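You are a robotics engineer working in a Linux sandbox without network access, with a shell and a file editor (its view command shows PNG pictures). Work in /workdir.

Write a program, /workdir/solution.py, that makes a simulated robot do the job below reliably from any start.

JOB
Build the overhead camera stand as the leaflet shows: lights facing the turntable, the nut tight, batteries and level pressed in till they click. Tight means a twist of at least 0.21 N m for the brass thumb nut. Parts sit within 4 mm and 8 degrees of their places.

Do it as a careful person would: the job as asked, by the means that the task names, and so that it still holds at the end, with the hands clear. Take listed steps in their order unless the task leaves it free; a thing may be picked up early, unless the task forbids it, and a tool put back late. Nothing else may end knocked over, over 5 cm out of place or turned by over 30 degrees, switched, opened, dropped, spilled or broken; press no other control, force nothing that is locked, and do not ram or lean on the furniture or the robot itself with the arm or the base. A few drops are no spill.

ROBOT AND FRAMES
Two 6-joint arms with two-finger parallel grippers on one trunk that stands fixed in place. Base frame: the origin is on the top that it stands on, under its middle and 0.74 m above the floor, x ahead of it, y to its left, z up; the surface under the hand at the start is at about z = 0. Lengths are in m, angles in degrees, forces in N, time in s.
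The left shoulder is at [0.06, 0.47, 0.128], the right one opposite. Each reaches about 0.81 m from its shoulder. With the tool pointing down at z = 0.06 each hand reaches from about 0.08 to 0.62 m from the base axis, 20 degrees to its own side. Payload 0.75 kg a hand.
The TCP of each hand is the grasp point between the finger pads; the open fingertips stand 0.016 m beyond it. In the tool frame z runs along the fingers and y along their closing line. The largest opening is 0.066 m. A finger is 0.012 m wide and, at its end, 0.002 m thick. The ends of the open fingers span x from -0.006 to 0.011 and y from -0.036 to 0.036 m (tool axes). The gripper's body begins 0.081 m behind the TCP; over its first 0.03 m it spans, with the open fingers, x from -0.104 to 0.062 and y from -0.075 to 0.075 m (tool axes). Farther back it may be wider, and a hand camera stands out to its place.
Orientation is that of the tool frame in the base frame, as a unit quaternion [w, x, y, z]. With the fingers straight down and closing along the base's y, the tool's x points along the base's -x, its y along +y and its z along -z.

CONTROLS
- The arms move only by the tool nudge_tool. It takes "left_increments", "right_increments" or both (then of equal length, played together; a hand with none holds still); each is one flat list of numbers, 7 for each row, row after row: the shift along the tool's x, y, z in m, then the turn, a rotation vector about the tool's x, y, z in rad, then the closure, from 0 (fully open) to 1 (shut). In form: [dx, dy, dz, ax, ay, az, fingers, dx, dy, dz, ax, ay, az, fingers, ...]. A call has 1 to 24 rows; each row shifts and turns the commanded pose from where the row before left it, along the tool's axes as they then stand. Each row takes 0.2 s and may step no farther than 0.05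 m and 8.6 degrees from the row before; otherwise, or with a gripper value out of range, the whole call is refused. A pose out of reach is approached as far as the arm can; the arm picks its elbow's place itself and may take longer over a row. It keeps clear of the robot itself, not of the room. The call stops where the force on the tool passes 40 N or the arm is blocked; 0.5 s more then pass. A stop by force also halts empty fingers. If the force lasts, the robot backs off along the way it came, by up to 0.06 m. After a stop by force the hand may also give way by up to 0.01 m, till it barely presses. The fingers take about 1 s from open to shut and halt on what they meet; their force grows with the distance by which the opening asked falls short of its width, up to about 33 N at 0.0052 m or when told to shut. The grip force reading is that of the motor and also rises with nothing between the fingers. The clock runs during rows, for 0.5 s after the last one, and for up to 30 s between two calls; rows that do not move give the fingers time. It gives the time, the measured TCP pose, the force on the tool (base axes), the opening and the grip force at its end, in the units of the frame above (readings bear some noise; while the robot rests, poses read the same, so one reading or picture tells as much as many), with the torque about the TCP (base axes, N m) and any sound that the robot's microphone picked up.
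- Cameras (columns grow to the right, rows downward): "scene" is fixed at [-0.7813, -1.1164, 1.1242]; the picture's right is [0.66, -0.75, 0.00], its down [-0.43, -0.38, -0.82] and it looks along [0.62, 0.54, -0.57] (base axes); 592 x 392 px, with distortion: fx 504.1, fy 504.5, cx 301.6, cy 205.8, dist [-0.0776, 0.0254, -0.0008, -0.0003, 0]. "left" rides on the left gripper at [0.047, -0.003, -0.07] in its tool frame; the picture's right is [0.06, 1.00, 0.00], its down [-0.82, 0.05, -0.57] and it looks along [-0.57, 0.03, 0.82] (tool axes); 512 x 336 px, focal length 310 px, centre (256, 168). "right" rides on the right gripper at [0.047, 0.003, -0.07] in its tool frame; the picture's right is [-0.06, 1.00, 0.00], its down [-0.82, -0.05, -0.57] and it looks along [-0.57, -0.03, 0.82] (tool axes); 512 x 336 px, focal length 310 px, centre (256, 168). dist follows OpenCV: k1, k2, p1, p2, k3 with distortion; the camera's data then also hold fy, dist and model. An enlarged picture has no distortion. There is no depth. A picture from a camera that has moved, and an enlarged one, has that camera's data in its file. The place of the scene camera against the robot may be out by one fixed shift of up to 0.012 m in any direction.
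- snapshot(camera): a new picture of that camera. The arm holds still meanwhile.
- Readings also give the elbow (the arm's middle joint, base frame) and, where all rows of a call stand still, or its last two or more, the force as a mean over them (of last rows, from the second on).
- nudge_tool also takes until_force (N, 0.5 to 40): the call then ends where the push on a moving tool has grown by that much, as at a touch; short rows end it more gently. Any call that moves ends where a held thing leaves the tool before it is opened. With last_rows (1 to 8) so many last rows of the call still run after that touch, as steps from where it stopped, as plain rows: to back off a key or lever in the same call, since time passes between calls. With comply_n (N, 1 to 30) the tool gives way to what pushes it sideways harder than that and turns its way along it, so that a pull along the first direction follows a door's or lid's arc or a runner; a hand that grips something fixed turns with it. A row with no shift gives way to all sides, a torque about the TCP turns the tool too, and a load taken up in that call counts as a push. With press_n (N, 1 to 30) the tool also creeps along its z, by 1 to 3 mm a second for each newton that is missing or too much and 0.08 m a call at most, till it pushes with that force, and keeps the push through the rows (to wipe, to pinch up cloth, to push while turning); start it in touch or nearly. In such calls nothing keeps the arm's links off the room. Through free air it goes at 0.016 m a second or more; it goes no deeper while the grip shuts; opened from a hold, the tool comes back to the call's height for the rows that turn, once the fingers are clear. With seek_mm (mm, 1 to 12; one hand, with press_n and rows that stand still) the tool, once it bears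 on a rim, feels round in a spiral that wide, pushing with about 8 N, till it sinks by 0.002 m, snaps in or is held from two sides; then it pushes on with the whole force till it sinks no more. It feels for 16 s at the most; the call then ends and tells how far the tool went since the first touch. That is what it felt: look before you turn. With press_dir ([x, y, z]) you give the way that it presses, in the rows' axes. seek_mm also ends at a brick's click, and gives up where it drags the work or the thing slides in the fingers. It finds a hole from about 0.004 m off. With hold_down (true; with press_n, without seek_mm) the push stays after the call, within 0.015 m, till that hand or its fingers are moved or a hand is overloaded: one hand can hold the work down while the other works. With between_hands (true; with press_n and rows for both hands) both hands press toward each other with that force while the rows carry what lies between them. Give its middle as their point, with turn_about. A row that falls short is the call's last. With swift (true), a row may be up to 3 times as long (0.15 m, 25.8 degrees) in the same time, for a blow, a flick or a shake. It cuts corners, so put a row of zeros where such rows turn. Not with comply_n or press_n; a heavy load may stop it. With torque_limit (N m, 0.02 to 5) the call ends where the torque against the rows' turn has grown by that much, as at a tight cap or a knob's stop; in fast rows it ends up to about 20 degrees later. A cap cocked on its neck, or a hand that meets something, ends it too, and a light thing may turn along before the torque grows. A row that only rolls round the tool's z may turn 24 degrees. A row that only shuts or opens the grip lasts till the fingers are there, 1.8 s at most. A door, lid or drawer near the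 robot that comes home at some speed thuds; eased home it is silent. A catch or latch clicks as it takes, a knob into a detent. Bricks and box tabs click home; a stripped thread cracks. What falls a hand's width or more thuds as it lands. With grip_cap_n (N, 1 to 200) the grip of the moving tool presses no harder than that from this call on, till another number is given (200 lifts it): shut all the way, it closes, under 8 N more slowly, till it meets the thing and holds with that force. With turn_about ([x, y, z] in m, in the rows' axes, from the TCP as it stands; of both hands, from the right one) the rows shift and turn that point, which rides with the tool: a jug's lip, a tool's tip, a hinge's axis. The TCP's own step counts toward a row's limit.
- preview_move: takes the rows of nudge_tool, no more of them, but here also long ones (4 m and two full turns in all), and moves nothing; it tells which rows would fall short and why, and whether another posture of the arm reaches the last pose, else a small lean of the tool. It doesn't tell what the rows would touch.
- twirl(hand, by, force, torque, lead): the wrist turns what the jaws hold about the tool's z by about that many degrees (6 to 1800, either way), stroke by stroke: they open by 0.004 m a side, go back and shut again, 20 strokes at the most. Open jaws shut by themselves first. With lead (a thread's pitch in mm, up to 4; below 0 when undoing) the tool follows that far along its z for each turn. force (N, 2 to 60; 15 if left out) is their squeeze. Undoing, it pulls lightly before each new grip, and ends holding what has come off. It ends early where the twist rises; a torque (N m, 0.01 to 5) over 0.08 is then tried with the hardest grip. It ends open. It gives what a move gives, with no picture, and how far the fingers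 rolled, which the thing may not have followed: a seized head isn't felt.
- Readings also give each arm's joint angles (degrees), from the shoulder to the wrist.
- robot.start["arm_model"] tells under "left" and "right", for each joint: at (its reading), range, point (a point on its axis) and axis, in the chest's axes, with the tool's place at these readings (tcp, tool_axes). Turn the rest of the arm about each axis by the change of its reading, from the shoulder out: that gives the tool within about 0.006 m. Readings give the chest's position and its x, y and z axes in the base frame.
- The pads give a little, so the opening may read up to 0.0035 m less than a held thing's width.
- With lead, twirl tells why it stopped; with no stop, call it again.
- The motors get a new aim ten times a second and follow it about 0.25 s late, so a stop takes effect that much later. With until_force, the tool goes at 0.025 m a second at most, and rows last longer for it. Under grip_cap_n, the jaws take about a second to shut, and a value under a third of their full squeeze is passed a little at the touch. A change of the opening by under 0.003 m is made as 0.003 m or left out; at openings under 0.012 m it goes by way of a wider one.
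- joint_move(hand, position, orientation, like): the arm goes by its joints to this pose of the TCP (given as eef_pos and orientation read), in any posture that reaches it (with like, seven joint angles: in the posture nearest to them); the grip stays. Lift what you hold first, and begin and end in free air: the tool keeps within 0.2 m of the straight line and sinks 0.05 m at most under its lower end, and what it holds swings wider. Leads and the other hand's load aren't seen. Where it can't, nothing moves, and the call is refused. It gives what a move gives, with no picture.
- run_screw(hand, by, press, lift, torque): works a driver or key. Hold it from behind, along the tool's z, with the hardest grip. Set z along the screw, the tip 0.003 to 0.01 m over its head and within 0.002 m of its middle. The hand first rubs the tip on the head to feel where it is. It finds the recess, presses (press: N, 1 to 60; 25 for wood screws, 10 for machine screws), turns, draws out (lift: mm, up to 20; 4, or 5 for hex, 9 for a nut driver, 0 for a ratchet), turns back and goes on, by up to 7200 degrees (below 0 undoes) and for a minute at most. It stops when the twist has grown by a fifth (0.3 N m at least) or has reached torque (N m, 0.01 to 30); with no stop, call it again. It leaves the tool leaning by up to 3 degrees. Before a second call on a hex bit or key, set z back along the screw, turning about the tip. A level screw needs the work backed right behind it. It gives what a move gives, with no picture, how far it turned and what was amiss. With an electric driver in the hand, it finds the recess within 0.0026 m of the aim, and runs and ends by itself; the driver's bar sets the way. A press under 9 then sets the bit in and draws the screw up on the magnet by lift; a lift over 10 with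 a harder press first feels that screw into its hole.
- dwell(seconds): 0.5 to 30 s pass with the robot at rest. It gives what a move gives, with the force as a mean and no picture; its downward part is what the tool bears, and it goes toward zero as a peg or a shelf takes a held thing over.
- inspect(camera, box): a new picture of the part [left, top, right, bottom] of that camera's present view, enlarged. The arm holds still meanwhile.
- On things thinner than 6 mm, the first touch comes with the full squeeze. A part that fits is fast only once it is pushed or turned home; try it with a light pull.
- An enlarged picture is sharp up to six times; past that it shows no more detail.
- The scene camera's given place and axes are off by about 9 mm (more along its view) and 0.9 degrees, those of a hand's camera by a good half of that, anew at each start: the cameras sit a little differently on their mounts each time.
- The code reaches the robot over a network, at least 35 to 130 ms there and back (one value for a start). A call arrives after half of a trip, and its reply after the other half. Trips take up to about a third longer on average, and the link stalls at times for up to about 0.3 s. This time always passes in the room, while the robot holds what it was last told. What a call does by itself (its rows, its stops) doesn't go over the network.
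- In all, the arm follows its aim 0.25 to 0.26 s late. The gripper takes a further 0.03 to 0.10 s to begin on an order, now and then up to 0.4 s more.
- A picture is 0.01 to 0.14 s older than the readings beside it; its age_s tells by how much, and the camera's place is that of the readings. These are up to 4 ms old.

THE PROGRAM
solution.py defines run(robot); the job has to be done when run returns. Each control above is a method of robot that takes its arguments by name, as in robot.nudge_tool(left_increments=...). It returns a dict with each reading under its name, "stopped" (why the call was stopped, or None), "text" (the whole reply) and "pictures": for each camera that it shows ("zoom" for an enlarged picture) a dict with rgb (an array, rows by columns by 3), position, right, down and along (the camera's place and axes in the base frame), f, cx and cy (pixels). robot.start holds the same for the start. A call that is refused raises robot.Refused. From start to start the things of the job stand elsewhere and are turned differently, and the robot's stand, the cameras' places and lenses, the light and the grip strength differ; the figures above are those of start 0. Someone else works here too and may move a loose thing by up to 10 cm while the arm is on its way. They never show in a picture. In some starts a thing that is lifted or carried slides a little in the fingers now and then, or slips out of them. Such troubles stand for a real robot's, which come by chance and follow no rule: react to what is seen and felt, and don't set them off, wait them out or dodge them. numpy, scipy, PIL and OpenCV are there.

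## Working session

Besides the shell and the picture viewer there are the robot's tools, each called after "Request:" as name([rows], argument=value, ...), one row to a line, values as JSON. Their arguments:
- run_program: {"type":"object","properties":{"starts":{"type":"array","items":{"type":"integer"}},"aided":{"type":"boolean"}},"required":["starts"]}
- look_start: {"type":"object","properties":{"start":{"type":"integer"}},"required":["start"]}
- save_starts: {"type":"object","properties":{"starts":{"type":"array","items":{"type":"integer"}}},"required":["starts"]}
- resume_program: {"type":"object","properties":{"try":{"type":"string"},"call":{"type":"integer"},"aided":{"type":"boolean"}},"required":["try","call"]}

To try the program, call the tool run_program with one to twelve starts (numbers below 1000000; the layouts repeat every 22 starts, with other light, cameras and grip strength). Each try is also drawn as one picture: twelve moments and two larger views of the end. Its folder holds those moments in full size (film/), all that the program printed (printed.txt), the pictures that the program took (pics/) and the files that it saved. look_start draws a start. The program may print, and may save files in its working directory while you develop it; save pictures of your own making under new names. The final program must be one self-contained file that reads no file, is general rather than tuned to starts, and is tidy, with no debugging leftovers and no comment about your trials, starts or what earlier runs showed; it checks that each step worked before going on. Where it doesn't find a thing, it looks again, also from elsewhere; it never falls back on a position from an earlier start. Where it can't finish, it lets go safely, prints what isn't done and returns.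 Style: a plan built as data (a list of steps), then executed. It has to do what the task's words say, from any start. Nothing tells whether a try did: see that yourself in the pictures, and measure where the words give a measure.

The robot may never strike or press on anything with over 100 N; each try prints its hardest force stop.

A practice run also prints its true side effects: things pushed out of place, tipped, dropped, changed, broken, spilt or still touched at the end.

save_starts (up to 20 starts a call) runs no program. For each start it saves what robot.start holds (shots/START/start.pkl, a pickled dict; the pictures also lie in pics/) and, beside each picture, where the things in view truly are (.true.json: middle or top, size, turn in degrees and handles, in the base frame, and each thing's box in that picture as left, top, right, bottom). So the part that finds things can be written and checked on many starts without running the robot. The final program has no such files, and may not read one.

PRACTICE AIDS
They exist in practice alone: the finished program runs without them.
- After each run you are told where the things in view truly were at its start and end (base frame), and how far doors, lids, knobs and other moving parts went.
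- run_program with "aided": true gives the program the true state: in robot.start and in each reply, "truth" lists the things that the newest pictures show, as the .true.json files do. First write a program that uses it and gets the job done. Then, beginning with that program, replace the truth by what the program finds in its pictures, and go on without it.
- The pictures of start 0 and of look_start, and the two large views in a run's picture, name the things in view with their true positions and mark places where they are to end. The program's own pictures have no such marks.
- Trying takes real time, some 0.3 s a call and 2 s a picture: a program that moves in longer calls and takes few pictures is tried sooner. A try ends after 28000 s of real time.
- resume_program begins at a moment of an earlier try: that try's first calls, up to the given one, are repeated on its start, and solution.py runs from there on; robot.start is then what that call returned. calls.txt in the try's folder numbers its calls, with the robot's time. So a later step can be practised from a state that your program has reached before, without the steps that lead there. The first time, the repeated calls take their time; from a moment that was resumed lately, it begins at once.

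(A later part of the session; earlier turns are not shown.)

Request:
run_program(starts=[110,111,112,113,114,115,116,117,119,121], aided=true)

```text
start 110: the program ran to its end; ended at 2461 s after 1392 calls; force stops 0; side effects: none; picture: runs/035_start110/film.png
truly, at the start (base frame, m): stand base middle [0.309, -0.063, 0.031], turned -88.0 degrees; turntable middle [0.075, -0.29, 0.014], turned 117.0 degrees; camera column middle [0.255, 0.37, 0.1], turned -93.0 degrees; camera arm middle [0.37, 0.149, 0.009], turned 93.0 degrees; small camera middle [0.487, -0.317, 0.025], turned 124.0 degrees; light post middle [0.2, 0.373, 0.046], turned -93.0 degrees; panel light middle [0.41, 0.427, 0.025], turned -120.0 degrees; daylight diffuser middle [0.278, -0.425, 0.038], turned -66.0 degrees; light post middle [0.31, 0.367, 0.046], turned -93.0 degrees; panel light middle [0.317, 0.243, 0.025], turned -170.0 degrees; daylight diffuser middle [0.318, -0.407, 0.038], turned -66.0 degrees; white bounce card middle [0.358, -0.389, 0.049], turned -66.0 degrees; black bounce card middle [0.398, -0.37, 0.049], turned -66.0 degrees; brass thumb nut middle [0.461, 0.026, 0.008], turned 109.0 degrees; bubble level middle [0.391, -0.267, 0.008], turned -7.0 degrees; light battery middle [0.041, 0.144, 0.007], turned 117.0 degrees
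truly, at the end (base frame, m): stand base middle [0.309, -0.063, 0.031], turned -88.0 degrees; turntable middle [0.281, -0.064, 0.025], turned -139.0 degrees; camera column middle [0.385, -0.06, 0.105], turned 92.0 degrees; camera arm middle [0.327, -0.063, 0.179], turned -88.0 degrees; small camera middle [0.279, -0.065, 0.185], turned 92.0 degrees; daylight diffuser middle [0.286, -0.18, 0.115], turned -178.0 degrees; light post middle [0.287, -0.19, 0.051], turned 92.0 degrees; panel light middle [0.287, -0.2, 0.1], turned -178.0 degrees; daylight diffuser middle [0.277, 0.051, 0.115], turned -178.0 degrees; black bounce card middle [0.364, -0.133, 0.054], turned 58.0 degrees; brass thumb nut middle [0.384, -0.06, 0.192], turned 112.0 degrees; bubble level middle [0.334, -0.063, 0.191], turned -107.0 degrees; light battery middle [0.275, 0.089, 0.113], turned -178.0 degrees; light battery middle [0.288, -0.218, 0.113], turned -177.0 degrees; card block middle [0.341, -0.396, 0.014], turned -66.0 degrees; post block middle [0.255, 0.37, 0.015], turned -3.0 degrees
The camera stand is built.

start 111: the program ran to its end; ended at 2595 s after 1484 calls; force stops 0; side effects: none; picture: runs/035_start111/film.png
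truly, at the start (base frame, m): stand base middle [0.249, -0.118, 0.031], turned -158.0 degrees; turntable middle [0.4, -0.369, 0.014], turned 47.0 degrees; camera column middle [0.352, 0.288, 0.1], turned -88.0 degrees; camera arm middle [0.131, 0.128, 0.009], turned 157.0 degrees; small camera middle [0.474, -0.198, 0.025], turned -92.0 degrees; light post middle [0.297, 0.287, 0.046], turned -88.0 degrees; panel light middle [0.183, 0.306, 0.025], turned -79.0 degrees; daylight diffuser middle [0.29, -0.54, 0.038], turned -87.0 degrees; light post middle [0.407, 0.29, 0.046], turned -88.0 degrees; panel light middle [0.385, 0.157, 0.025], turned -109.0 degrees; daylight diffuser middle [0.334, -0.538, 0.038], turned -87.0 degrees; white bounce card middle [0.378, -0.536, 0.049], turned -87.0 degrees; black bounce card middle [0.422, -0.533, 0.049], turned -87.0 degrees; brass thumb nut middle [0.464, -0.106, 0.008], turned 79.0 degrees; bubble level middle [0.295, -0.38, 0.008], turned -109.0 degrees; light battery middle [0.254, 0.189, 0.007], turned 164.0 degrees
truly, at the end (base frame, m): stand base middle [0.249, -0.118, 0.031], turned -158.0 degrees; turntable middle [0.238, -0.092, 0.025], turned 79.0 degrees; camera column middle [0.277, -0.188, 0.105], turned -68.0 degrees; camera arm middle [0.256, -0.134, 0.179], turned -159.0 degrees; small camera middle [0.239, -0.09, 0.185], turned 21.0 degrees; panel light middle [0.364, -0.041, 0.1], turned -68.0 degrees; daylight diffuser middle [0.131, -0.135, 0.115], turned 112.0 degrees; light post middle [0.356, -0.045, 0.051], turned 22.0 degrees; panel light middle [0.113, -0.142, 0.1], turned 112.0 degrees; daylight diffuser middle [0.346, -0.049, 0.115], turned -68.0 degrees; white bounce card middle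 [0.332, -0.137, 0.053], turned 57.0 degrees; black bounce card middle [0.202, -0.193, 0.054], turned -13.0 degrees; brass thumb nut middle [0.277, -0.187, 0.192], turned 1.0 degrees; bubble level middle [0.259, -0.141, 0.191], turned 144.0 degrees; light battery middle [0.096, -0.149, 0.113], turned -68.0 degrees; light battery middle [0.381, -0.034, 0.113], turned 112.0 degrees
Trouble: the panel light is not where it was
The camera stand is built.

start 112: the program ran to its end; ended at 2587 s after 1478 calls; force stops 0; side effects: none; picture: runs/035_start112/film.png
truly, at the start (base frame, m): stand base middle [0.272, -0.015, 0.031], turned -92.0 degrees; turntable middle [0.276, -0.27, 0.014], turned 178.0 degrees; camera column middle [0.361, 0.435, 0.1], turned -95.0 degrees; camera arm middle [0.298, 0.195, 0.009], turned -90.0 degrees; small camera middle [0.422, -0.426, 0.025], turned 78.0 degrees; light post middle [0.307, 0.44, 0.046], turned -95.0 degrees; panel light middle [0.29, 0.322, 0.025], turned 179.0 degrees; daylight diffuser middle [0.224, -0.391, 0.038], turned -87.0 degrees; light post middle [0.416, 0.43, 0.046], turned -95.0 degrees; panel light middle [0.147, 0.246, 0.025], turned -56.0 degrees; daylight diffuser middle [0.268, -0.388, 0.038], turned -87.0 degrees; white bounce card middle [0.312, -0.386, 0.049], turned -87.0 degrees; black bounce card middle [0.355, -0.384, 0.049], turned -87.0 degrees; brass thumb nut middle [0.266, -0.497, 0.008], turned -137.0 degrees; bubble level middle [0.37, -0.255, 0.008], turned -17.0 degrees; light battery middle [0.39, 0.306, 0.007], turned 79.0 degrees
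truly, at the end (base frame, m): stand base middle [0.272, -0.015, 0.031], turned -92.0 degrees; turntable middle [0.243, -0.015, 0.025], turned -37.0 degrees; camera column middle [0.348, -0.018, 0.105], turned -92.0 degrees; camera arm middle [0.29, -0.015, 0.179], turned -92.0 degrees; small camera middle [0.241, -0.013, 0.185], turned -92.0 degrees; light post middle [0.248, 0.111, 0.051], turned 178.0 degrees; panel light middle [0.248, 0.121, 0.1], turned -2.0 degrees; daylight diffuser middle [0.242, -0.13, 0.115], turned -2.0 degrees; light post middle [0.241, -0.141, 0.051], turned -2.0 degrees; panel light middle [0.241, -0.15, 0.1], turned 178.0 degrees; daylight diffuser middle [0.247, 0.101, 0.115], turned -2.0 degrees; white bounce card middle [0.329, 0.058, 0.053], turned 123.0 degrees; black bounce card middle [0.319, -0.087, 0.053], turned -127.0 degrees; brass thumb nut middle [0.346, -0.017, 0.192], turned 51.0 degrees; bubble level middle [0.297, -0.016, 0.191], turned 151.0 degrees; light battery middle [0.248, 0.139, 0.113], turned -1.0 degrees
Trouble: the camera arm is not where it was
The camera stand is built.

start 113: the program ran to its end; ended at 2457 s after 1419 calls; force stops 0; side effects: none; picture: runs/035_start113/film.png
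truly, at the start (base frame, m): stand base middle [0.258, -0.057, 0.031], turned 19.0 degrees; turntable middle [0.179, -0.339, 0.014], turned -14.0 degrees; camera column middle [0.278, 0.339, 0.1], turned -95.0 degrees; camera arm middle [0.338, 0.17, 0.009], turned -86.0 degrees; small camera middle [0.311, -0.509, 0.025], turned 61.0 degrees; light post middle [0.223, 0.344, 0.046], turned -95.0 degrees; panel light middle [0.354, 0.427, 0.025], turned -85.0 degrees; daylight diffuser middle [0.308, -0.404, 0.038], turned -92.0 degrees; panel light middle [0.573, 0.234, 0.025], turned 0.0 degrees; daylight diffuser middle [0.352, -0.406, 0.038], turned -92.0 degrees; white bounce card middle [0.396, -0.407, 0.049], turned -92.0 degrees; black bounce card middle [0.439, -0.409, 0.049], turned -92.0 degrees; brass thumb nut middle [0.349, -0.288, 0.008], turned 166.0 degrees; bubble level middle [0.533, -0.307, 0.008], turned 126.0 degrees; light battery middle [0.473, 0.142, 0.007], turned -178.0 degrees; light battery middle [0.091, 0.24, 0.007], turned 58.0 degrees
truly, at the end (base frame, m): stand base middle [0.258, -0.057, 0.031], turned 19.0 degrees; turntable middle [0.267, -0.083, 0.025], turned -75.0 degrees; camera column middle [0.234, 0.015, 0.105], turned -161.0 degrees; camera arm middle [0.253, -0.039, 0.179], turned 19.0 degrees; small camera middle [0.269, -0.085, 0.185], turned -162.0 degrees; light post middle [0.386, -0.042, 0.051], turned 109.0 degrees; panel light middle [0.395, -0.039, 0.1], turned -71.0 degrees; daylight diffuser middle [0.376, -0.046, 0.115], turned 109.0 degrees; light post middle [0.148, -0.124, 0.051], turned 19.0 degrees; panel light middle [0.139, -0.127, 0.1], turned 109.0 degrees; daylight diffuser middle [0.158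, -0.12, 0.115], turned 109.0 degrees; white bounce card middle [0.176, -0.033, 0.053], turned -126.0 degrees; black bounce card middle [0.308, 0.016, 0.054], turned 164.0 degrees; brass thumb nut middle [0.235, 0.014, 0.192], turned 71.0 degrees; bubble level middle [0.251, -0.033, 0.191], turned 164.0 degrees; light battery middle [0.121, -0.133, 0.113], turned 109.0 degrees
Trouble: the panel light is not where it was
Trouble: no way to take the panel light to its place
The camera stand is built.

start 114: the program ran to its end; ended at 3451 s after 1972 calls; force stops 0; side effects: none; picture: runs/035_start114/film.png
truly, at the start (base frame, m): stand base middle [0.318, 0.18, 0.031], turned -90.0 degrees; turntable middle [0.196, -0.046, 0.014], turned -177.0 degrees; camera column middle [0.225, 0.619, 0.1], turned -91.0 degrees; camera arm middle [0.306, 0.412, 0.009], turned -99.0 degrees; small camera middle [0.477, 0.078, 0.025], turned -170.0 degrees; light post middle [0.17, 0.62, 0.046], turned -91.0 degrees; panel light middle [0.403, 0.601, 0.025], turned -22.0 degrees; daylight diffuser middle [0.265, -0.231, 0.038], turned -79.0 degrees; light post middle [0.28, 0.618, 0.046], turned -91.0 degrees; panel light middle [0.417, 0.505, 0.025], turned 166.0 degrees; daylight diffuser middle [0.309, -0.223, 0.038], turned -79.0 degrees; white bounce card middle [0.352, -0.214, 0.049], turned -79.0 degrees; black bounce card middle [0.395, -0.206, 0.049], turned -79.0 degrees; brass thumb nut middle [0.537, -0.078, 0.008], turned -84.0 degrees; bubble level middle [0.5, -0.199, 0.008], turned -41.0 degrees; light battery middle [0.211, 0.514, 0.007], turned -177.0 degrees
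truly, at the end (base frame, m): stand base middle [0.317, 0.18, 0.031], turned -90.0 degrees; turntable middle [0.29, 0.18, 0.025], turned 0.0 degrees; camera column middle [0.394, 0.181, 0.105], turned -180.0 degrees; camera arm middle [0.336, 0.181, 0.179], turned -90.0 degrees; small camera middle [0.288, 0.182, 0.185], turned 89.0 degrees; light post middle [0.29, 0.306, 0.051], turned 0.0 degrees; panel light middle [0.29, 0.316, 0.1], turned 0.0 degrees; daylight diffuser middle [0.29, 0.065, 0.115], turned 0.0 degrees; light post middle [0.29, 0.054, 0.051], turned 90.0 degrees; panel light middle [0.29, 0.045, 0.1], turned -180.0 degrees; daylight diffuser middle [0.29, 0.296, 0.115], turned 0.0 degrees; white bounce card middle [0.371, 0.252, 0.054], turned -55.0 degrees; black bounce card middle [0.373, 0.106, 0.053], turned -125.0 degrees; brass thumb nut middle [0.392, 0.181, 0.192], turned 69.0 degrees; bubble level middle [0.342, 0.181, 0.191], turned -27.0 degrees; light battery middle [0.29, 0.334, 0.113], turned -180.0 degrees
Trouble: the nut doesn't come tight
Trouble: the left arm was stopped (out of reach)
The camera stand is built.

start 115: the program ran to its end; ended at 2410 s after 1379 calls; force stops 0; side effects: none; picture: runs/035_start115/film.png
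truly, at the start (base frame, m): stand base middle [0.333, 0.038, 0.031], turned 87.0 degrees; turntable middle [0.216, -0.233, 0.014], turned -100.0 degrees; camera column middle [0.397, 0.475, 0.1], turned -79.0 degrees; camera arm middle [-0.01, 0.159, 0.009], turned 154.0 degrees; small camera middle [0.102, -0.213, 0.025], turned -70.0 degrees; light post middle [0.343, 0.465, 0.046], turned -79.0 degrees; panel light middle [0.156, -0.038, 0.025], turned -127.0 degrees; daylight diffuser middle [0.255, -0.364, 0.038], turned -102.0 degrees; light post middle [0.451, 0.485, 0.046], turned -79.0 degrees; panel light middle [0.473, 0.373, 0.025], turned -130.0 degrees; daylight diffuser middle [0.298, -0.373, 0.038], turned -102.0 degrees; white bounce card middle [0.341, -0.382, 0.049], turned -102.0 degrees; black bounce card middle [0.384, -0.391, 0.049], turned -102.0 degrees; bubble level middle [0.503, -0.254, 0.008], turned -133.0 degrees; light battery middle [0.125, 0.074, 0.007], turned -41.0 degrees; light battery middle [0.164, 0.177, 0.007], turned 116.0 degrees
truly, at the end (base frame, m): stand base middle [0.333, 0.038, 0.031], turned 87.0 degrees; turntable middle [0.36, 0.036, 0.025], turned 85.0 degrees; camera column middle [0.257, 0.043, 0.105], turned 177.0 degrees; camera arm middle [0.315, 0.039, 0.179], turned 86.0 degrees; small camera middle [0.363, 0.036, 0.185], turned 87.0 degrees; light post middle [0.354, -0.089, 0.051], turned 87.0 degrees; panel light middle [0.353, -0.098, 0.1], turned 177.0 degrees; daylight diffuser middle [0.367, 0.152, 0.115], turned 177.0 degrees; panel light middle [0.369, 0.172, 0.1], turned -3.0 degrees; daylight diffuser middle [0.354, -0.079, 0.115], turned -3.0 degrees; white bounce card middle [0.276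, -0.03, 0.054], turned 122.0 degrees; black bounce card middle [0.282, 0.116, 0.053], turned 52.0 degrees; brass thumb nut middle [0.259, 0.043, 0.192], turned 4.0 degrees; bubble level middle [0.308, 0.04, 0.191], turned -172.0 degrees; light battery middle [0.352, -0.117, 0.113], turned -3.0 degrees; light battery middle [0.37, 0.19, 0.113], turned 177.0 degrees
Trouble: the turntable is not where it was
The camera stand is built.

start 116: the program ran to its end; ended at 2636 s after 1518 calls; force stops 0; side effects: none; picture: runs/035_start116/film.png
truly, at the start (base frame, m): stand base middle [0.312, -0.019, 0.031], turned -90.0 degrees; turntable middle [0.134, -0.255, 0.014], turned 105.0 degrees; camera column middle [0.261, 0.434, 0.1], turned -101.0 degrees; camera arm middle [0.091, 0.234, 0.009], turned 154.0 degrees; small camera middle [0.469, -0.005, 0.025], turned -158.0 degrees; light post middle [0.207, 0.445, 0.046], turned -101.0 degrees; panel light middle [0.229, 0.254, 0.025], turned -39.0 degrees; daylight diffuser middle [0.303, -0.427, 0.038], turned -78.0 degrees; light post middle [0.315, 0.423, 0.046], turned -101.0 degrees; panel light middle [0.47, 0.321, 0.025], turned -150.0 degrees; daylight diffuser middle [0.346, -0.418, 0.038], turned -78.0 degrees; white bounce card middle [0.389, -0.409, 0.049], turned -78.0 degrees; black bounce card middle [0.433, -0.399, 0.049], turned -78.0 degrees; brass thumb nut middle [0.169, -0.068, 0.008], turned 126.0 degrees; light battery middle [0.43, 0.211, 0.007], turned -10.0 degrees; light battery middle [0.34, 0.333, 0.007], turned -20.0 degrees
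truly, at the end (base frame, m): stand base middle [0.312, -0.019, 0.031], turned -90.0 degrees; turntable middle [0.284, -0.019, 0.025], turned -138.0 degrees; camera column middle [0.388, -0.02, 0.105], turned 90.0 degrees; camera arm middle [0.33, -0.02, 0.179], turned -92.0 degrees; small camera middle [0.281, -0.018, 0.185], turned 88.0 degrees; light post middle [0.284, 0.107, 0.051], turned -180.0 degrees; panel light middle [0.285, -0.154, 0.1], turned -180.0 degrees; daylight diffuser middle [0.285, -0.134, 0.115], turned -180.0 degrees; panel light middle [0.284, 0.116, 0.1], turned 0.0 degrees; daylight diffuser middle [0.283, 0.097, 0.115], turned 0.0 degrees; white bounce card middle [0.364, 0.053, 0.054], turned 125.0 degrees; black bounce card middle [0.367, -0.094, 0.053], turned -125.0 degrees; brass thumb nut middle [0.386, -0.021, 0.192], turned 150.0 degrees; bubble level middle [0.336, -0.02, 0.191], turned -43.0 degrees; light battery middle [0.285, -0.173, 0.113], turned -179.0 degrees; light battery middle [0.284, 0.135, 0.113], turned -180.0 degrees
The camera stand is built.

start 117: the program ran to its end; ended at 2502 s after 1402 calls; force stops 0; side effects: none; picture: runs/035_start117/film.png
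truly, at the start (base frame, m): stand base middle [0.339, 0.047, 0.031], turned -77.0 degrees; turntable middle [0.271, -0.226, 0.014], turned -86.0 degrees; camera column middle [0.257, 0.477, 0.1], turned -93.0 degrees; camera arm middle [0.214, 0.299, 0.009], turned -89.0 degrees; small camera middle [0.408, -0.22, 0.025], turned -19.0 degrees; light post middle [0.202, 0.48, 0.046], turned -93.0 degrees; panel light middle [0.332, 0.587, 0.025], turned -94.0 degrees; daylight diffuser middle [0.21, -0.376, 0.038], turned -78.0 degrees; light post middle [0.312, 0.474, 0.046], turned -93.0 degrees; panel light middle [0.457, 0.298, 0.025], turned -109.0 degrees; daylight diffuser middle [0.253, -0.367, 0.038], turned -78.0 degrees; white bounce card middle [0.296, -0.358, 0.049], turned -78.0 degrees; black bounce card middle [0.339, -0.348, 0.049], turned -78.0 degrees; brass thumb nut middle [0.1, -0.272, 0.008], turned 157.0 degrees; bubble level middle [0.405, -0.301, 0.008], turned -1.0 degrees; light battery middle [0.516, 0.448, 0.007], turned -168.0 degrees
truly, at the end (base frame, m): stand base middle [0.339, 0.047, 0.031], turned -77.0 degrees; turntable middle [0.312, 0.041, 0.025], turned 103.0 degrees; camera column middle [0.413, 0.065, 0.105], turned 103.0 degrees; camera arm middle [0.356, 0.054, 0.179], turned -78.0 degrees; small camera middle [0.308, 0.045, 0.185], turned -78.0 degrees; light post middle [0.284, 0.163, 0.051], turned 13.0 degrees; panel light middle [0.282, 0.173, 0.1], turned 13.0 degrees; daylight diffuser middle [0.337, -0.072, 0.115], turned 13.0 degrees; light post middle [0.341, -0.082, 0.051], turned 13.0 degrees; panel light middle [0.343, -0.091, 0.1], turned -167.0 degrees; daylight diffuser middle [0.286, 0.153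, 0.115], turned -167.0 degrees; white bounce card middle [0.376, 0.131, 0.053], turned -42.0 degrees; black bounce card middle [0.41, -0.012, 0.053], turned 68.0 degrees; brass thumb nut middle [0.411, 0.066, 0.192], turned 19.0 degrees; bubble level middle [0.362, 0.056, 0.191], turned -87.0 degrees; light battery middle [0.277, 0.191, 0.113], turned -167.0 degrees
The camera stand is built.

start 119: the program ran to its end; ended at 3226 s after 1708 calls; force stops 0; side effects: none; picture: runs/035_start119/film.png
truly, at the start (base frame, m): stand base middle [0.303, -0.024, 0.031], turned -84.0 degrees; turntable middle [0.175, -0.295, 0.014], turned -73.0 degrees; camera column middle [0.337, 0.416, 0.1], turned -98.0 degrees; camera arm middle [0.339, 0.229, 0.009], turned -91.0 degrees; small camera middle [0.462, -0.142, 0.025], turned -82.0 degrees; light post middle [0.282, 0.425, 0.046], turned -98.0 degrees; panel light middle [0.537, 0.253, 0.025], turned -109.0 degrees; daylight diffuser middle [0.198, -0.434, 0.038], turned -91.0 degrees; light post middle [0.391, 0.408, 0.046], turned -98.0 degrees; panel light middle [0.508, 0.361, 0.025], turned 99.0 degrees; daylight diffuser middle [0.242, -0.434, 0.038], turned -91.0 degrees; white bounce card middle [0.286, -0.435, 0.049], turned -91.0 degrees; black bounce card middle [0.33, -0.435, 0.049], turned -91.0 degrees; brass thumb nut middle [0.121, -0.061, 0.008], turned -50.0 degrees; bubble level middle [0.415, -0.39, 0.008], turned -54.0 degrees; light battery middle [0.148, 0.315, 0.007], turned -71.0 degrees
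truly, at the end (base frame, m): stand base middle [0.303, -0.025, 0.031], turned -84.0 degrees; turntable middle [0.275, -0.028, 0.025], turned 165.0 degrees; camera column middle [0.379, -0.016, 0.105], turned -84.0 degrees; camera arm middle [0.321, -0.022, 0.179], turned -85.0 degrees; small camera middle [0.273, -0.026, 0.185], turned -86.0 degrees; light post middle [0.262, 0.098, 0.051], turned -84.0 degrees; panel light middle [0.291, -0.162, 0.1], turned -174.0 degrees; daylight diffuser middle [0.263, 0.087, 0.115], turned 6.0 degrees; light post middle [0.289, -0.153, 0.051], turned 6.0 degrees; panel light middle [0.261, 0.107, 0.1], turned 6.0 degrees; daylight diffuser middle [0.288, -0.142, 0.115], turned 6.0 degrees; white bounce card middle [0.345, 0.05, 0.053], turned 131.0 degrees; black bounce card middle [0.363, -0.09, 0.054], turned -118.0 degrees; brass thumb nut middle [0.377, -0.017, 0.192], turned -168.0 degrees; bubble level middle [0.328, -0.021, 0.191], turned 98.0 degrees; light battery middle [0.259, 0.125, 0.113], turned -173.0 degrees
Trouble: the light battery is not where it was
Trouble: the daylight diffuser is not where it was
Trouble: no free way for the right arm
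Trouble: the right arm can't reach there
The camera stand is built.

start 121: the program ran to its end; ended at 2343 s after 1349 calls; force stops 0; side effects: none; picture: runs/035_start121/film.png
truly, at the start (base frame, m): stand base middle [0.268, 0.03, 0.031], turned -90.0 degrees; turntable middle [0.245, -0.23, 0.014], turned -97.0 degrees; camera column middle [0.291, 0.384, 0.1], turned -84.0 degrees; camera arm middle [0.089, 0.269, 0.009], turned 2.0 degrees; small camera middle [0.418, -0.253, 0.025], turned -176.0 degrees; light post middle [0.236, 0.378, 0.046], turned -84.0 degrees; panel light middle [0.172, 0.293, 0.025], turned -85.0 degrees; daylight diffuser middle [0.272, -0.425, 0.038], turned -59.0 degrees; light post middle [0.346, 0.39, 0.046], turned -84.0 degrees; panel light middle [0.423, 0.267, 0.025], turned 146.0 degrees; daylight diffuser middle [0.31, -0.402, 0.038], turned -59.0 degrees; white bounce card middle [0.348, -0.38, 0.049], turned -59.0 degrees; black bounce card middle [0.385, -0.357, 0.049], turned -59.0 degrees; brass thumb nut middle [0.037, -0.306, 0.008], turned -180.0 degrees; bubble level middle [0.092, -0.23, 0.008], turned -6.0 degrees; light battery middle [0.277, 0.248, 0.007], turned -76.0 degrees
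truly, at the end (base frame, m): stand base middle [0.268, 0.03, 0.031], turned -90.0 degrees; turntable middle [0.24, 0.031, 0.025], turned 105.0 degrees; camera column middle [0.344, 0.031, 0.105], turned 180.0 degrees; camera arm middle [0.286, 0.032, 0.179], turned -91.0 degrees; small camera middle [0.237, 0.033, 0.185], turned -91.0 degrees; light post middle [0.24, -0.096, 0.051], turned 180.0 degrees; panel light middle [0.24, 0.165, 0.1], turned 0.0 degrees; daylight diffuser middle [0.241, -0.085, 0.115], turned 180.0 degrees; light post middle [0.24, 0.156, 0.051], turned -90.0 degrees; panel light middle [0.24, -0.105, 0.1], turned 180.0 degrees; daylight diffuser middle [0.241, 0.146, 0.115], turned 0.0 degrees; white bounce card middle [0.32, 0.103, 0.054], turned 125.0 degrees; black bounce card middle [0.319, -0.043, 0.054], turned 55.0 degrees; brass thumb nut middle [0.342, 0.031, 0.192], turned -19.0 degrees; bubble level middle [0.292, 0.032, 0.191], turned 167.0 degrees; light battery middle [0.24, 0.184, 0.113], turned -180.0 degrees
The camera stand is built.
```

```bash
cd /workdir; grep -h -e TROUBLE -e FAIL -e '^END' runs/035_start*/log.txt | cut -c1-150; echo; sed -n '/## nut/,/## camera/p' runs/035_start114/log.txt | grep -e stroke -e TROUBLE -e '  see' -e '!' | sed -E 's/(see [0-9]+) .*(nut [0-9.]+\/[0-9]+ d\[[^]]*\]).*/\1 \2/' | cut -c1-190 | tail -48
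```

```text
END real 3717 cpu 336
  TROUBLE the panel light is not where it was < work carry_out put_in bring take confirm
END real 4064 cpu 455
  TROUBLE the camera arm is not where it was < work carry_out put_in bring take confirm
END real 4052 cpu 421
  TROUBLE the panel light is not where it was < work carry_out put_in bring take confirm
  TROUBLE no way to take the panel light to its place < work carry_out put_in bring best chain
END real 3814 cpu 438
  TROUBLE the nut doesn't come tight < work carry_out tighten
  TROUBLE the left arm was stopped (out of reach) < work carry_out tighten move
END real 5658 cpu 403
  TROUBLE the turntable is not where it was < work carry_out put_in bring take confirm
END real 3796 cpu 374
END real 4170 cpu 384
END real 3860 cpu 352
  TROUBLE the light battery is not where it was < work carry_out put_in release look confirm
  TROUBLE the daylight diffuser is not where it was < work carry_out put_in bring take confirm
  TROUBLE no free way for the right arm < work carry_out put_in bring take travel travel_alone
  TROUBLE the right arm can't reach there < work carry_out tighten glide line
END real 4931 cpu 591
END real 3602 cpu 336

  stroke left 330 tilt 1 z 185.5 -> 330 peak 0.06 gap 26.5 0.10 0.10 0.10 0.11 0.14 0.09 0.14 0.11 0.08 0.10 0.11 0.08 0.09 0.13 0.08 0.06 0.10 0.10 0.12 0.13 0.12 0.11 0.12 0.07 0.13 0.13 0
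   see 103 nut 0.88/1202 d[-0.0, -0.1, 0.2, 0.3, -0.4, -1.7]
   ! 1234 nudge_tool None left hand out of reach, approached as far as the arm can: row 19 (row 19: joint 6 at its end (1 is at the shoulder); short by 0.001 m and 5.0 degrees)|left joints a
  stroke left 330 tilt 0 z 185.8 -> 330 peak 0.05 gap 26.5 0.07 0.10 0.08 0.14 0.14 0.13 0.12 0.11 0.10 0.14 0.07 0.08 0.09 0.09 0.09 0.13 0.13 0.13 0.13 0.11 0.11 0.15 0.10 0.12 0.12 0.09 0
   see 104 nut 0.88/1195 d[0.0, -0.0, -0.0, 0.2, 0.0, -0.0]
   ! 1275 nudge_tool None left hand out of reach, approached as far as the arm can: row 19 (row 19: joint 6 at its end (1 is at the shoulder); short by 0.001 m and 5.0 degrees)|left joints a
  stroke left 330 tilt 1 z 185.7 -> 330 peak 0.06 gap 26.5 0.12 0.10 0.13 0.14 0.11 0.12 0.07 0.11 0.14 0.10 0.09 0.07 0.10 0.14 0.11 0.10 0.12 0.12 0.13 0.07 0.12 0.12 0.16 0.08 0.09 0.09 0
   see 105 nut 0.90/1200 d[0.1, 0.0, -0.0, -0.0, 0.2, 1.0]
   ! 1319 nudge_tool None left hand out of reach, approached as far as the arm can: row 19 (row 19: joint 6 at its end (1 is at the shoulder); short by 0.001 m and 5.0 degrees)|left joints a
  stroke left 330 tilt 0 z 185.8 -> 330 peak 0.06 gap 26.5 0.10 0.13 0.14 0.10 0.11 0.14 0.12 0.11 0.11 0.09 0.06 0.07 0.11 0.08 0.07 0.13 0.12 0.13 0.13 0.15 0.07 0.15 0.16 0.12 0.14 0.12 0
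   see 106 nut 0.89/1191 d[0.1, 0.0, 0.1, 0.1, -0.1, -0.0]
   ! 1363 nudge_tool None left hand out of reach, approached as far as the arm can: row 19 (row 19: joint 6 at its end (1 is at the shoulder); short by 0.002 m and 6.0 degrees)|left joints a
  stroke left 330 tilt 0 z 185.8 -> 330 peak 0.03 gap 26.5 0.09 0.13 0.12 0.12 0.12 0.11 0.09 0.11 0.10 0.10 0.10 0.11 0.12 0.10 0.08 0.11 0.11 0.13 0.13 0.09 0.05 0.14 0.10 0.09 0.11 0.11 0
   see 107 nut 0.90/1205 d[0.1, 0.0, 0.3, -0.1, 0.1, -1.1]
   ! 1404 nudge_tool None left hand out of reach, approached as far as the arm can: row 19 (row 19: joint 6 at its end (1 is at the shoulder); short by 0.001 m and 5.0 degrees)|left joints a
  stroke left 330 tilt 1 z 186.2 -> 330 peak 0.04 gap 26.5 0.10 0.09 0.06 0.13 0.14 0.13 0.12 0.10 0.11 0.10 0.08 0.08 0.09 0.09 0.08 0.11 0.09 0.15 0.13 0.14 0.11 0.15 0.12 0.11 0.09 0.07 0
   see 108 nut 0.90/1206 d[0.1, 0.1, 0.1, -0.0, -0.1, 0.2]
   ! 1445 nudge_tool None left hand out of reach, approached as far as the arm can: row 19 (row 19: joint 6 at its end (1 is at the shoulder); short by 0.001 m and 5.0 degrees)|left joints a
  stroke left 330 tilt 0 z 186.2 -> 330 peak 0.05 gap 26.5 0.13 0.11 0.10 0.13 0.11 0.13 0.09 0.10 0.06 0.10 0.10 0.09 0.08 0.12 0.09 0.11 0.13 0.13 0.10 0.12 0.14 0.13 0.14 0.14 0.08 0.11 0
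   see 109 nut 0.91/1217 d[0.0, 0.0, 0.1, -0.1, -0.0, -0.0]
   ! 1486 nudge_tool None left hand out of reach, approached as far as the arm can: row 19 (row 19: joint 6 at its end (1 is at the shoulder); short by 0.001 m and 5.0 degrees)|left joints a
  stroke left 330 tilt 1 z 186.5 -> 330 peak 0.04 gap 26.5 0.09 0.09 0.12 0.08 0.11 0.11 0.15 0.06 0.07 0.12 0.10 0.09 0.09 0.10 0.11 0.09 0.14 0.14 0.16 0.14 0.15 0.12 0.12 0.14 0.15 0.12 0
   see 110 nut 0.90/1195 d[0.0, 0.0, 0.0, -0.0, 0.1, 1.8]
   ! 1530 nudge_tool None left hand out of reach, approached as far as the arm can: row 19 (row 19: joint 6 at its end (1 is at the shoulder); short by 0.002 m and 6.0 degrees)|left joints a
  stroke left 330 tilt 1 z 186.7 -> 330 peak 0.04 gap 26.5 0.11 0.08 0.07 0.17 0.12 0.09 0.12 0.13 0.10 0.07 0.08 0.08 0.05 0.05 0.11 0.11 0.12 0.11 0.12 0.12 0.11 0.13 0.09 0.14 0.12 0.10 0
   see 111 nut 0.90/1195 d[-0.0, -0.0, 0.0, 0.1, 0.0, -0.1]
   ! 1571 nudge_tool None left hand out of reach, approached as far as the arm can: row 19 (row 19: joint 6 at its end (1 is at the shoulder); short by 0.001 m and 6.0 degrees)|left joints a
  stroke left 330 tilt 1 z 186.6 -> 330 peak 0.04 gap 26.5 0.09 0.11 0.13 0.11 0.14 0.15 0.08 0.11 0.12 0.09 0.04 0.06 0.08 0.08 0.09 0.11 0.10 0.11 0.13 0.08 0.14 0.14 0.12 0.09 0.10 0.12 0
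   see 112 nut 0.91/1197 d[-0.0, -0.0, 0.2, -0.1, 0.0, -0.8]
  TROUBLE the nut doesn't come tight < work carry_out tighten
   see 113 nut 0.95/560 d[0.3, 0.3, -0.1, -0.5, -0.1, -0.3]
  stroke left 240 tilt 1 z 186.6 -> 240 peak 0.06 gap 26.5 0.04 0.13 0.12 0.13 0.10 0.09 0.09 0.08 0.07 0.11 0.10 0.11 0.09 0.10 0.11 0.14 0.06 0.12 0.12 0.11 0.09
   see 114 nut 0.90/1183 d[-0.6, 0.0, -0.4, 0.2, -0.0, 1.8]
  stroke left 240 tilt 1 z 186.0 -> 54 peak 0.03 gap 26.5 0.09 0.12 0.08 0.10 0.10
   see 115 nut 0.91/1144 d[0.1, 0.2, -0.8, -0.3, 0.2, 0.3]
   ! 1679 nudge_tool None left hand out of reach, approached as far as the arm can: row 21 (row 21: joint 6 at its end (1 is at the shoulder); short by 0.002 m and 6.0 degrees)|left joints a
  stroke left 240 tilt 1 z 185.5 -> 240 peak 0.07 gap 26.5 0.08 0.10 0.10 0.09 0.11 0.08 0.09 0.08 0.10 0.14 0.10 0.10 0.13 0.16 0.08 0.11 0.07 0.07 0.09 0.09 -0.09
   see 116 nut 0.91/1198 d[0.4, -0.2, 0.1, 0.4, 0.1, -5.7]
   ! 1685 nudge_tool None left hand out of reach, approached as far as the arm can: row 1 (row 1: joint 6 at its end (1 is at the shoulder); short by 0.01 m and 2.0 degrees)|left joints allo
  TROUBLE the left arm was stopped (out of reach) < work carry_out tighten move
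   see 117 nut 0.96/545 d[0.2, 0.3, 0.2, -0.1, -0.2, -1.1]
  stroke left 210 tilt 1 z 185.8 -> 210 peak 0.07 gap 26.5 0.08 0.08 0.14 0.10 0.10 0.08 0.08 0.08 0.12 0.11 0.10 0.11 0.10 0.11 0.06 0.10 0.08 0.07
  stroke left 210 tilt 1 z 185.8 -> 210 peak 0.06 gap 26.5 0.09 0.12 0.14 0.12 0.12 0.10 0.11 0.07 0.09 0.09 0.13 0.11 0.08 0.13 0.14 0.13 0.13 0.11
   see 118 nut 0.89/1193 d[-0.3, -0.2, -0.9, 0.1, 0.1, 0.6]
  stroke left 210 tilt 1 z 184.7 -> 201 peak 0.33 gap 26.5 0.09 0.09 0.07 0.09 0.09 0.10 0.11 0.07 0.14 0.11 0.12 0.14 0.09 0.14 0.14 0.20 0.23 0.32 0.32 0.38 0.42
   see 119 nut 0.90/1154 d[0.1, 0.0, -0.8, -0.0, 0.2, 5.5]
  stroke left 210 tilt 1 z 184.7 -> 6 peak 0.34 gap 26.5 0.41
   see 120 nut 0.90/1180 d[0.0, -0.1, -0.1, -0.3, -0.2, 4.4]
```

```bash
cd /workdir; for k in 110 111 112 113 115 116 117 119 121; do echo "-- $k $(grep -c '  stroke' runs/035_start$k/log.txt)"; grep '  stroke' runs/035_start$k/log.txt | tail -3 | cut -c1-170; done
```

```text
-- 110 16
  stroke right 150 tilt 16 z 187.6 -> 150 peak 0.04 gap 26.4 0.10 0.15 0.11 0.07 0.12 0.10 0.13 0.10 0.10 0.12 0.14 0.14 0.12
  stroke right 150 tilt 16 z 186.5 -> 78 peak 0.36 gap 26.4 0.13 0.09 0.12 0.10 0.06 0.20 0.22 0.33 0.37 0.45
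  stroke right 150 tilt 16 z 186.2 -> 6 peak 0.39 gap 26.4 0.50
-- 111 9
  stroke right 300 tilt 2 z 186.2 -> 300 peak 0.05 gap 26.2 0.11 0.10 0.12 0.12 0.12 0.11 0.13 0.11 0.13 0.11 0.16 0.12 0.11 0.09 0.11 0.13 0.11 0.11 0.14 0.03 0.10 0.07 
  stroke right 300 tilt 2 z 185.2 -> 78 peak 0.41 gap 26.4 0.15 0.12 0.09 0.13 0.15 0.32 0.38 0.37 0.42 0.51
  stroke right 300 tilt 0 z 184.7 -> 6 peak 0.44 gap 26.6 0.56
-- 112 20
  stroke right 120 tilt 24 z 184.4 -> 120 peak 0.04 gap 26.2 0.16 0.13 0.10 0.12 0.08 0.11 0.13 0.12 0.15 0.16 0.16
  stroke right 120 tilt 24 z 183.7 -> 69 peak 0.33 gap 26.2 0.16 0.10 0.09 0.11 0.16 0.34 0.43
  stroke right 120 tilt 24 z 183.6 -> 6 peak 0.38 gap 26.2 0.51
-- 113 10
  stroke left 270 tilt 1 z 183.8 -> 270 peak 0.05 gap 26.2 0.14 0.09 0.13 0.10 0.13 0.14 0.15 0.11 0.06 0.10 0.07 0.12 0.10 0.12 0.14 0.14 0.13 0.14 0.13 0.16 0.16 0.10 0
  stroke left 270 tilt 1 z 183.1 -> 27 peak 0.39 gap 26.4 0.13 0.32 0.40 0.41 0.50
  stroke left 270 tilt 1 z 183.2 -> 6 peak 0.32 gap 26.4 0.44
-- 115 9
  stroke left 300 tilt 0 z 185.9 -> 300 peak 0.05 gap 26.2 0.12 0.11 0.08 0.14 0.11 0.13 0.12 0.08 0.13 0.07 0.10 0.13 0.09 0.10 0.08 0.07 0.10 0.14 0.09 0.14 0.11 0.14 0
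  stroke left 300 tilt 1 z 184.4 -> 75 peak 0.35 gap 26.2 0.09 0.08 0.11 0.11 0.12 0.28 0.28 0.38 0.47
  stroke left 300 tilt 0 z 184.4 -> 6 peak 0.37 gap 26.4 0.48
-- 116 22
  stroke right 120 tilt 32 z 184.1 -> 18 peak 0.25 gap 27.0 0.33 0.36 0.33 0.29 0.18
  stroke right 120 tilt 31 z 184.0 -> 18 peak 0.21 gap 27.0 0.32 0.33 0.24 0.26 0.21
  stroke right 120 tilt 31 z 184.0 -> 12 peak 0.36 gap 26.4 0.43 0.43 0.47
-- 117 19
  stroke left 120 tilt 24 z 184.9 -> 120 peak 0.05 gap 26.2 0.09 0.11 0.10 0.11 0.12 0.06 0.10 0.12 0.10 0.09 0.13
  stroke left 120 tilt 24 z 184.9 -> 117 peak 0.34 gap 26.5 0.11 0.09 0.12 0.12 0.08 0.09 0.09 0.12 0.18 0.39 0.44
  stroke left 120 tilt 24 z 184.0 -> 6 peak 0.43 gap 26.5 0.55
-- 119 20
  stroke left 120 tilt 32 z 186.4 -> 120 peak 0.04 gap 26.4 0.15 0.12 0.12 0.13 0.06 0.14 0.15 0.11 0.10 0.12 0.17
  stroke left 120 tilt 32 z 186.0 -> 99 peak 0.40 gap 26.4 0.11 0.10 0.10 0.11 0.08 0.04 0.13 0.28 0.37 0.40 0.50
  stroke left 120 tilt 32 z 185.7 -> 6 peak 0.46 gap 26.4 0.61
-- 121 19
  stroke left 120 tilt 15 z 185.7 -> 120 peak 0.06 gap 26.4 0.09 0.14 0.08 0.13 0.13 0.16 0.15 0.16 0.12 0.14 0.14
  stroke left 120 tilt 15 z 185.7 -> 120 peak 0.25 gap 26.4 0.11 0.14 0.11 0.13 0.04 0.10 0.12 0.12 0.14 0.31 0.34 0.38
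  stroke left 120 tilt 16 z 185.5 -> 6 peak 0.33 gap 26.4 0.45
```

```bash
cd /workdir; sed -n '/## nut/,/## camera/p' runs/035_start114/log.txt | grep -e stroke -e TROUBLE -e '  see' -e '!' | sed -E 's/(see [0-9]+) .*(nut [0-9.]+\/[0-9]+ d\[[^]]*\]).*/\1 \2/' | cut -c1-60 | head -22 | tail -18; sed -n '1228,1240p' runs/035_start114/calls.txt | cut -c1-150; echo; grep -n -B12 -A3 "TROUBLE" runs/035_start119/log.txt | grep -v -e '      run' -e settle -e TRUE | sed 's/ eyes.*//' | cut -c1-210 | head -60
```

```text
   see 91 nut 0.94/612 d[-2.8, 2.0, 0.0, 0.1, -0.0, -0.1]
   see 92 nut 0.94/360 d[0.2, -0.1, -0.0, 0.0, -0.0, 0.3]
   see 93 nut 0.82/1067 d[0.2, 0.6, 1.1, 0.2, -0.3, 1.0]
   see 94 nut 0.86/1036 d[-0.1, 0.2, -0.5, 0.2, -0.4, 0.1]
   see 95 nut 0.85/1200 d[-0.3, -0.4, 0.1, 0.2, -0.1, 0.4]
   see 96 nut 0.94/573 d[0.2, -0.2, 0.1, 0.4, -0.2, -0.7]
  stroke left 330 tilt 2 z 191.8 -> 330 peak 0.07 gap 26.5 0
   see 97 nut 0.88/1238 d[0.2, 0.3, -1.0, -0.2, 0.5, 0.5]
  stroke left 330 tilt 1 z 190.4 -> 330 peak 0.06 gap 26.5 0
   see 98 nut 0.88/1252 d[-0.1, -0.1, -1.6, -0.1, 0.0, 0.4]
  stroke left 330 tilt 0 z 189.2 -> 186 peak 0.04 gap 26.5 0
   see 99 nut 0.91/1211 d[0.2, 0.1, -0.6, 0.1, 0.3, -0.0]
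  stroke left 330 tilt 1 z 188.3 -> 330 peak 0.06 gap 26.5 0
   see 100 nut 0.91/1207 d[0.0, 0.0, -1.2, -0.0, -0.3, -0.2]
  stroke left 330 tilt 1 z 187.3 -> 330 peak 0.06 gap 26.5 0
   see 101 nut 0.89/1203 d[-0.3, -0.0, -0.9, -0.0, -0.2, 0.3
  stroke left 330 tilt 0 z 186.1 -> 162 peak 0.07 gap 26.5 0
   see 102 nut 0.89/1224 d[0.2, 0.1, -0.5, -0.1, 0.4, -2.0]
1228 2204.2 s nudge_tool
1229 2205.3 s nudge_tool
1230 2206.3 s nudge_tool
1231 2207.4 s nudge_tool
1232 2208.5 s nudge_tool
1233 2213.9 s nudge_tool
1234 2218.4 s nudge_tool
1235 2219.2 s nudge_tool
1236 2220.3 s nudge_tool
1237 2221.8 s nudge_tool
1238 2221.9 s inspect
1239 2222.1 s inspect
1240 2229.7 s nudge_tool

372-   line_up call 644 off [-0.2 -0.2 27.5 -0.1  0.4  0.2] F [0.8, 0.0, 2.3] gap 28.7
374-   see 61 3.4s diffuser 0.48/752 d[0.1, -0.6, -1.0, -2.0, -0.4, 1.9] base 0.95/923 d[0.1, 0.3, 0.0, -0.0, 0.0, -0.1] battery 0.73/1153 d[-0.1, -0.4, 0.1, -0.1, 0.1, -0.1] light 0.75/2314 d[0.0, 0.2, 0.2, 2.
375-   look call 650 off [-0.1  0.1 18.7 -2.2  0.5  0.7] F [1.6, -0.2, 2.6] gap 28.7
376-   enter call 650 off [-0.1  0.1 18.7 -2.2  0.5  0.7] F [1.6, -0.2, 2.6] gap 28.7
377-   wiggle call 652 off [ 2.   1.9 17.5  1.2 -0.7 -0. ] F [-3.7, -7.0, 10.6] gap 28.7
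378-   lower call 652 off [ 2.   1.9 17.5  1.2 -0.7 -0. ] F [-3.7, -7.0, 10.6] gap 28.7
379-   ! 655 nudge_tool None right joints allow a turn about the tool's z of: [300.0, -40.0]|heard: thud
380-   see 62 5.7s diffuser 0.26/834 d[-0.4, 0.2, -0.1, 0.9, 0.1, -0.2] base 0.96/786 d[0.2, -0.1, -0.0, 0.0, 0.0, -0.0] battery 0.31/746 d[0.1, -1.5, -14.7, -8.9, 6.5, 0.9] light 0.29/2168 d[0.2, 1.8, -0.2, -2
381-   see 63 8.4s diffuser 0.24/925 d[0.3, -0.1, 0.2, 0.5, -0.3, -0.5] base 0.96/770 d[-0.1, -0.1, -0.0, -0.0, -0.0, 0.0] battery 0.32/747 d[-0.6, -0.1, -0.0, 0.6, 0.2, 0.0] light 0.29/2136 d[0.0, -0.0, 0.0, -
382:  TROUBLE the light battery is not where it was < work carry_out put_in release look confirm
383-== checkpoint mend_659 call 659 t 1268.9
384-  retrace light battery
385-   see 64 1.4s turntable 0.97/1494 d[0.1, -0.0, 0.3, -0.1, -0.5, -0.0] base 0.95/1525 d[0.2, 0.1, 0.0, -0.0, 0.0, 0.0]
--
435-   enter call 760 off [ 0.1 -0.2  9.4  0.1  0.3  0.5] F [1.1, -1.3, 1.2] gap 55.1
436-   lower call 762 off [ 1.5  1.8  1.2  0.5 -0.  -0.3] F [-0.4, -2.4, 6.0] gap 55.1
437-   see 80 2.8s light 0.82/3656 d[-0.1, -0.2, -0.1, -0.6, -0.2, -0.2] post 0.95/120 d[-0.2, 0.0, -0.0, -0.7, 0.6, 0.6] base 0.95/1512 d[-0.0, 0.1, -0.0, 0.0, 0.0, -0.1]
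438-   look call 769 off [-0.1 -0.2  0.5 -0.6 -0.2 -0.2] F [0.0, 0.3, -2.3] gap 66.0
439-   release call 769 off [-0.1 -0.2  0.5 -0.6 -0.2 -0.2] F [0.0, 0.3, -2.3] gap 66.0
440-  BUILT right light [-0.1 -0.2  0.5 -0.6 -0.2 -0.2] true [ 2.1 -3.8 -2.5] tilt 0 yaw -176.0
442-== checkpoint right_diffuser_769 call 769 t 1592.8
443-## right diffuser real 2365 cpu 353 mem 402
444-  take daylight diffuser right to seat tilt 35 pad [ 0.  6. 29.] call 769
445-   see 81 1.3s battery 0.97/191 d[0.2, -0.0, 0.0, -0.0, -0.2, 0.0] diffuser 0.20/683 d[0.7, -0.3, 0.6, -1.3, -0.3, -1.0] base 0.76/1167 d[-0.1, -0.0, 0.0, -0.0, -0.0, 0.0]
446-   see 82 1.2s battery 0.97/191 d[-0.4, 0.0, -0.2, 0.0, 0.0, -0.0] diffuser 0.19/471 d[0.0, -0.6, -3.6, 2.1, 0.5, 0.3] base 0.75/1168 d[-0.3, 0.1, 0.0, 0.0, -0.0, 0.0]
447:  TROUBLE the daylight diffuser is not where it was < work carry_out put_in bring take confirm
448-== checkpoint mend_772 call 772 t 1606.3
449-  retrace daylight diffuser
450-   see 83 1.4s battery 0.75/741 d[0.3, 0.1, -0.4, -0.1, -0.2, 0.1] diffuser 0.12/1070 d[0.5, 0.7, 1.1, -1.2, 1.4, 0.1] base 0.68/1275 d[-0.0, -0.0, -0.1, 0.0, 0.0, 0.1]
--
617-   look call 1047 off [-1.2  0.5 20.9 -0.3 -0.1 -0.5] F [2.9, 6.4, 0.7] gap 29.0
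618-   enter call 1047 off [-1.2  0.5 20.9 -0.3 -0.1 -0.5] F [2.9, 6.4, 0.7] gap 29.0
619-   wiggle call 1050 off [ 0.3 -1.2  3.4  0.1 -0.1 -0.2] F [-3.2, -6.4, -3.1] gap 29.0
620-   lower call 1051 off [ 0.2 -1.8 -1.  -0.1  0.2  0. ] F [1.1, 4.3, 6.2] gap 29.0
621-   see 113 3.0s arm 0.92/3004 d[-0.4, 0.2, -0.1, -4.1, 0.1, -0.1] column 0.86/892 d[-0.1, 0.3, 0.4, 0.8, -0.1, -1.2] base 0.95/1077 d[-0.0, 0.1, -0.0, -0.0, 0.0, -0.0]
622-   look call 1058 off [-0.4  0.2 -0.1 -4.1  0.1 -0.1] F [0.0, -0.4, -2.1] gap 41.3
623-   release call 1058 off [-0.4  0.2 -0.1 -4.1  0.1 -0.1] F [0.0, -0.4, -2.1] gap 41.3
624-  BUILT arm [-0.4  0.2  0.  -4.1  0.1 -0.1] true [ 3.1 -3.4 -2.9] tilt 5 yaw -84.0
626-== checkpoint nut_1058 call 1058 t 2177.5
627-## nut real 3271 cpu 467 mem 427
628-  take brass thumb nut right to seat tilt 30 pad [-0. -0. 10.] call 1058
629:  TROUBLE no free way for the right arm < work carry_out put_in bring take travel travel_alone
630-== checkpoint mend_1060 call 1060 t 2187.3
631-== checkpoint nut_1060 call 1060 t 2187.3
632-## nut real 3285 cpu 474 mem 427
--
685-  stroke right 120 tilt 32 z 192.1 -> 120 peak 0.08 gap 26.4 0.13 0.12 0.12 0.08 0.10 0.08 0.15 0.09 0.12 0.12 0.13
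687-  stroke right 120 tilt 33 z 192.1 -> 120 peak 0.03 gap 26.4 0.14 0.11 0.07 0.12 0.12 0.10 0.09 0.10 0.10 0.09 0.12
688-   see 124 1.7s arm 0.87/1604 d[0.1, 0.1, -0.1, 0.0, -0.1, 0.7] nut 0.88/1264 d[0.1, 0.0, -1.1, -0.0, 0.0, -2.5] column 0.76/236 d[0.1, -0.0, 0.1, 0.2, 0.1, -0.4]
691-  stroke right 120 tilt 33 z 191.1 -> 120 peak 0.04 gap 26.4 0.12 0.11 0.10 0.10 0.09 0.10 0.12 0.07 0.10 0.10 0.15
693-  stroke right 120 tilt 33 z 191.1 -> 120 peak 0.04 gap 26.4 0.10 0.16 0.11 0.08 0.11 0.09 0.14 0.13 0.09 0.09 0.13
694-   see 125 1.5s arm 0.88/1509 d[0.2, -0.0, -0.3, 0.3, -0.1, 0.0] nut 0.88/1261 d[-0.2, -0.0, -1.1, -0.3, -0.1, -2.3] column 0.85/211 d[-0.0, -0.0, -0.0, 0.1, -0.1, -0.2]
696-  stroke right 120 tilt 33 z 190.1 -> 120 peak 0.04 gap 26.4 0.16 0.11 0.10 0.11 0.13 0.12 0.13 0.07 0.14 0.12 0.06
697:  TROUBLE the right arm can't reach there < work carry_out tighten glide line
698-== checkpoint mend_1320 call 1320 t 2574.7
699-== checkpoint nut_1322 call 1322 t 2578.1
700-## nut real 3948 cpu 501 mem 427
```

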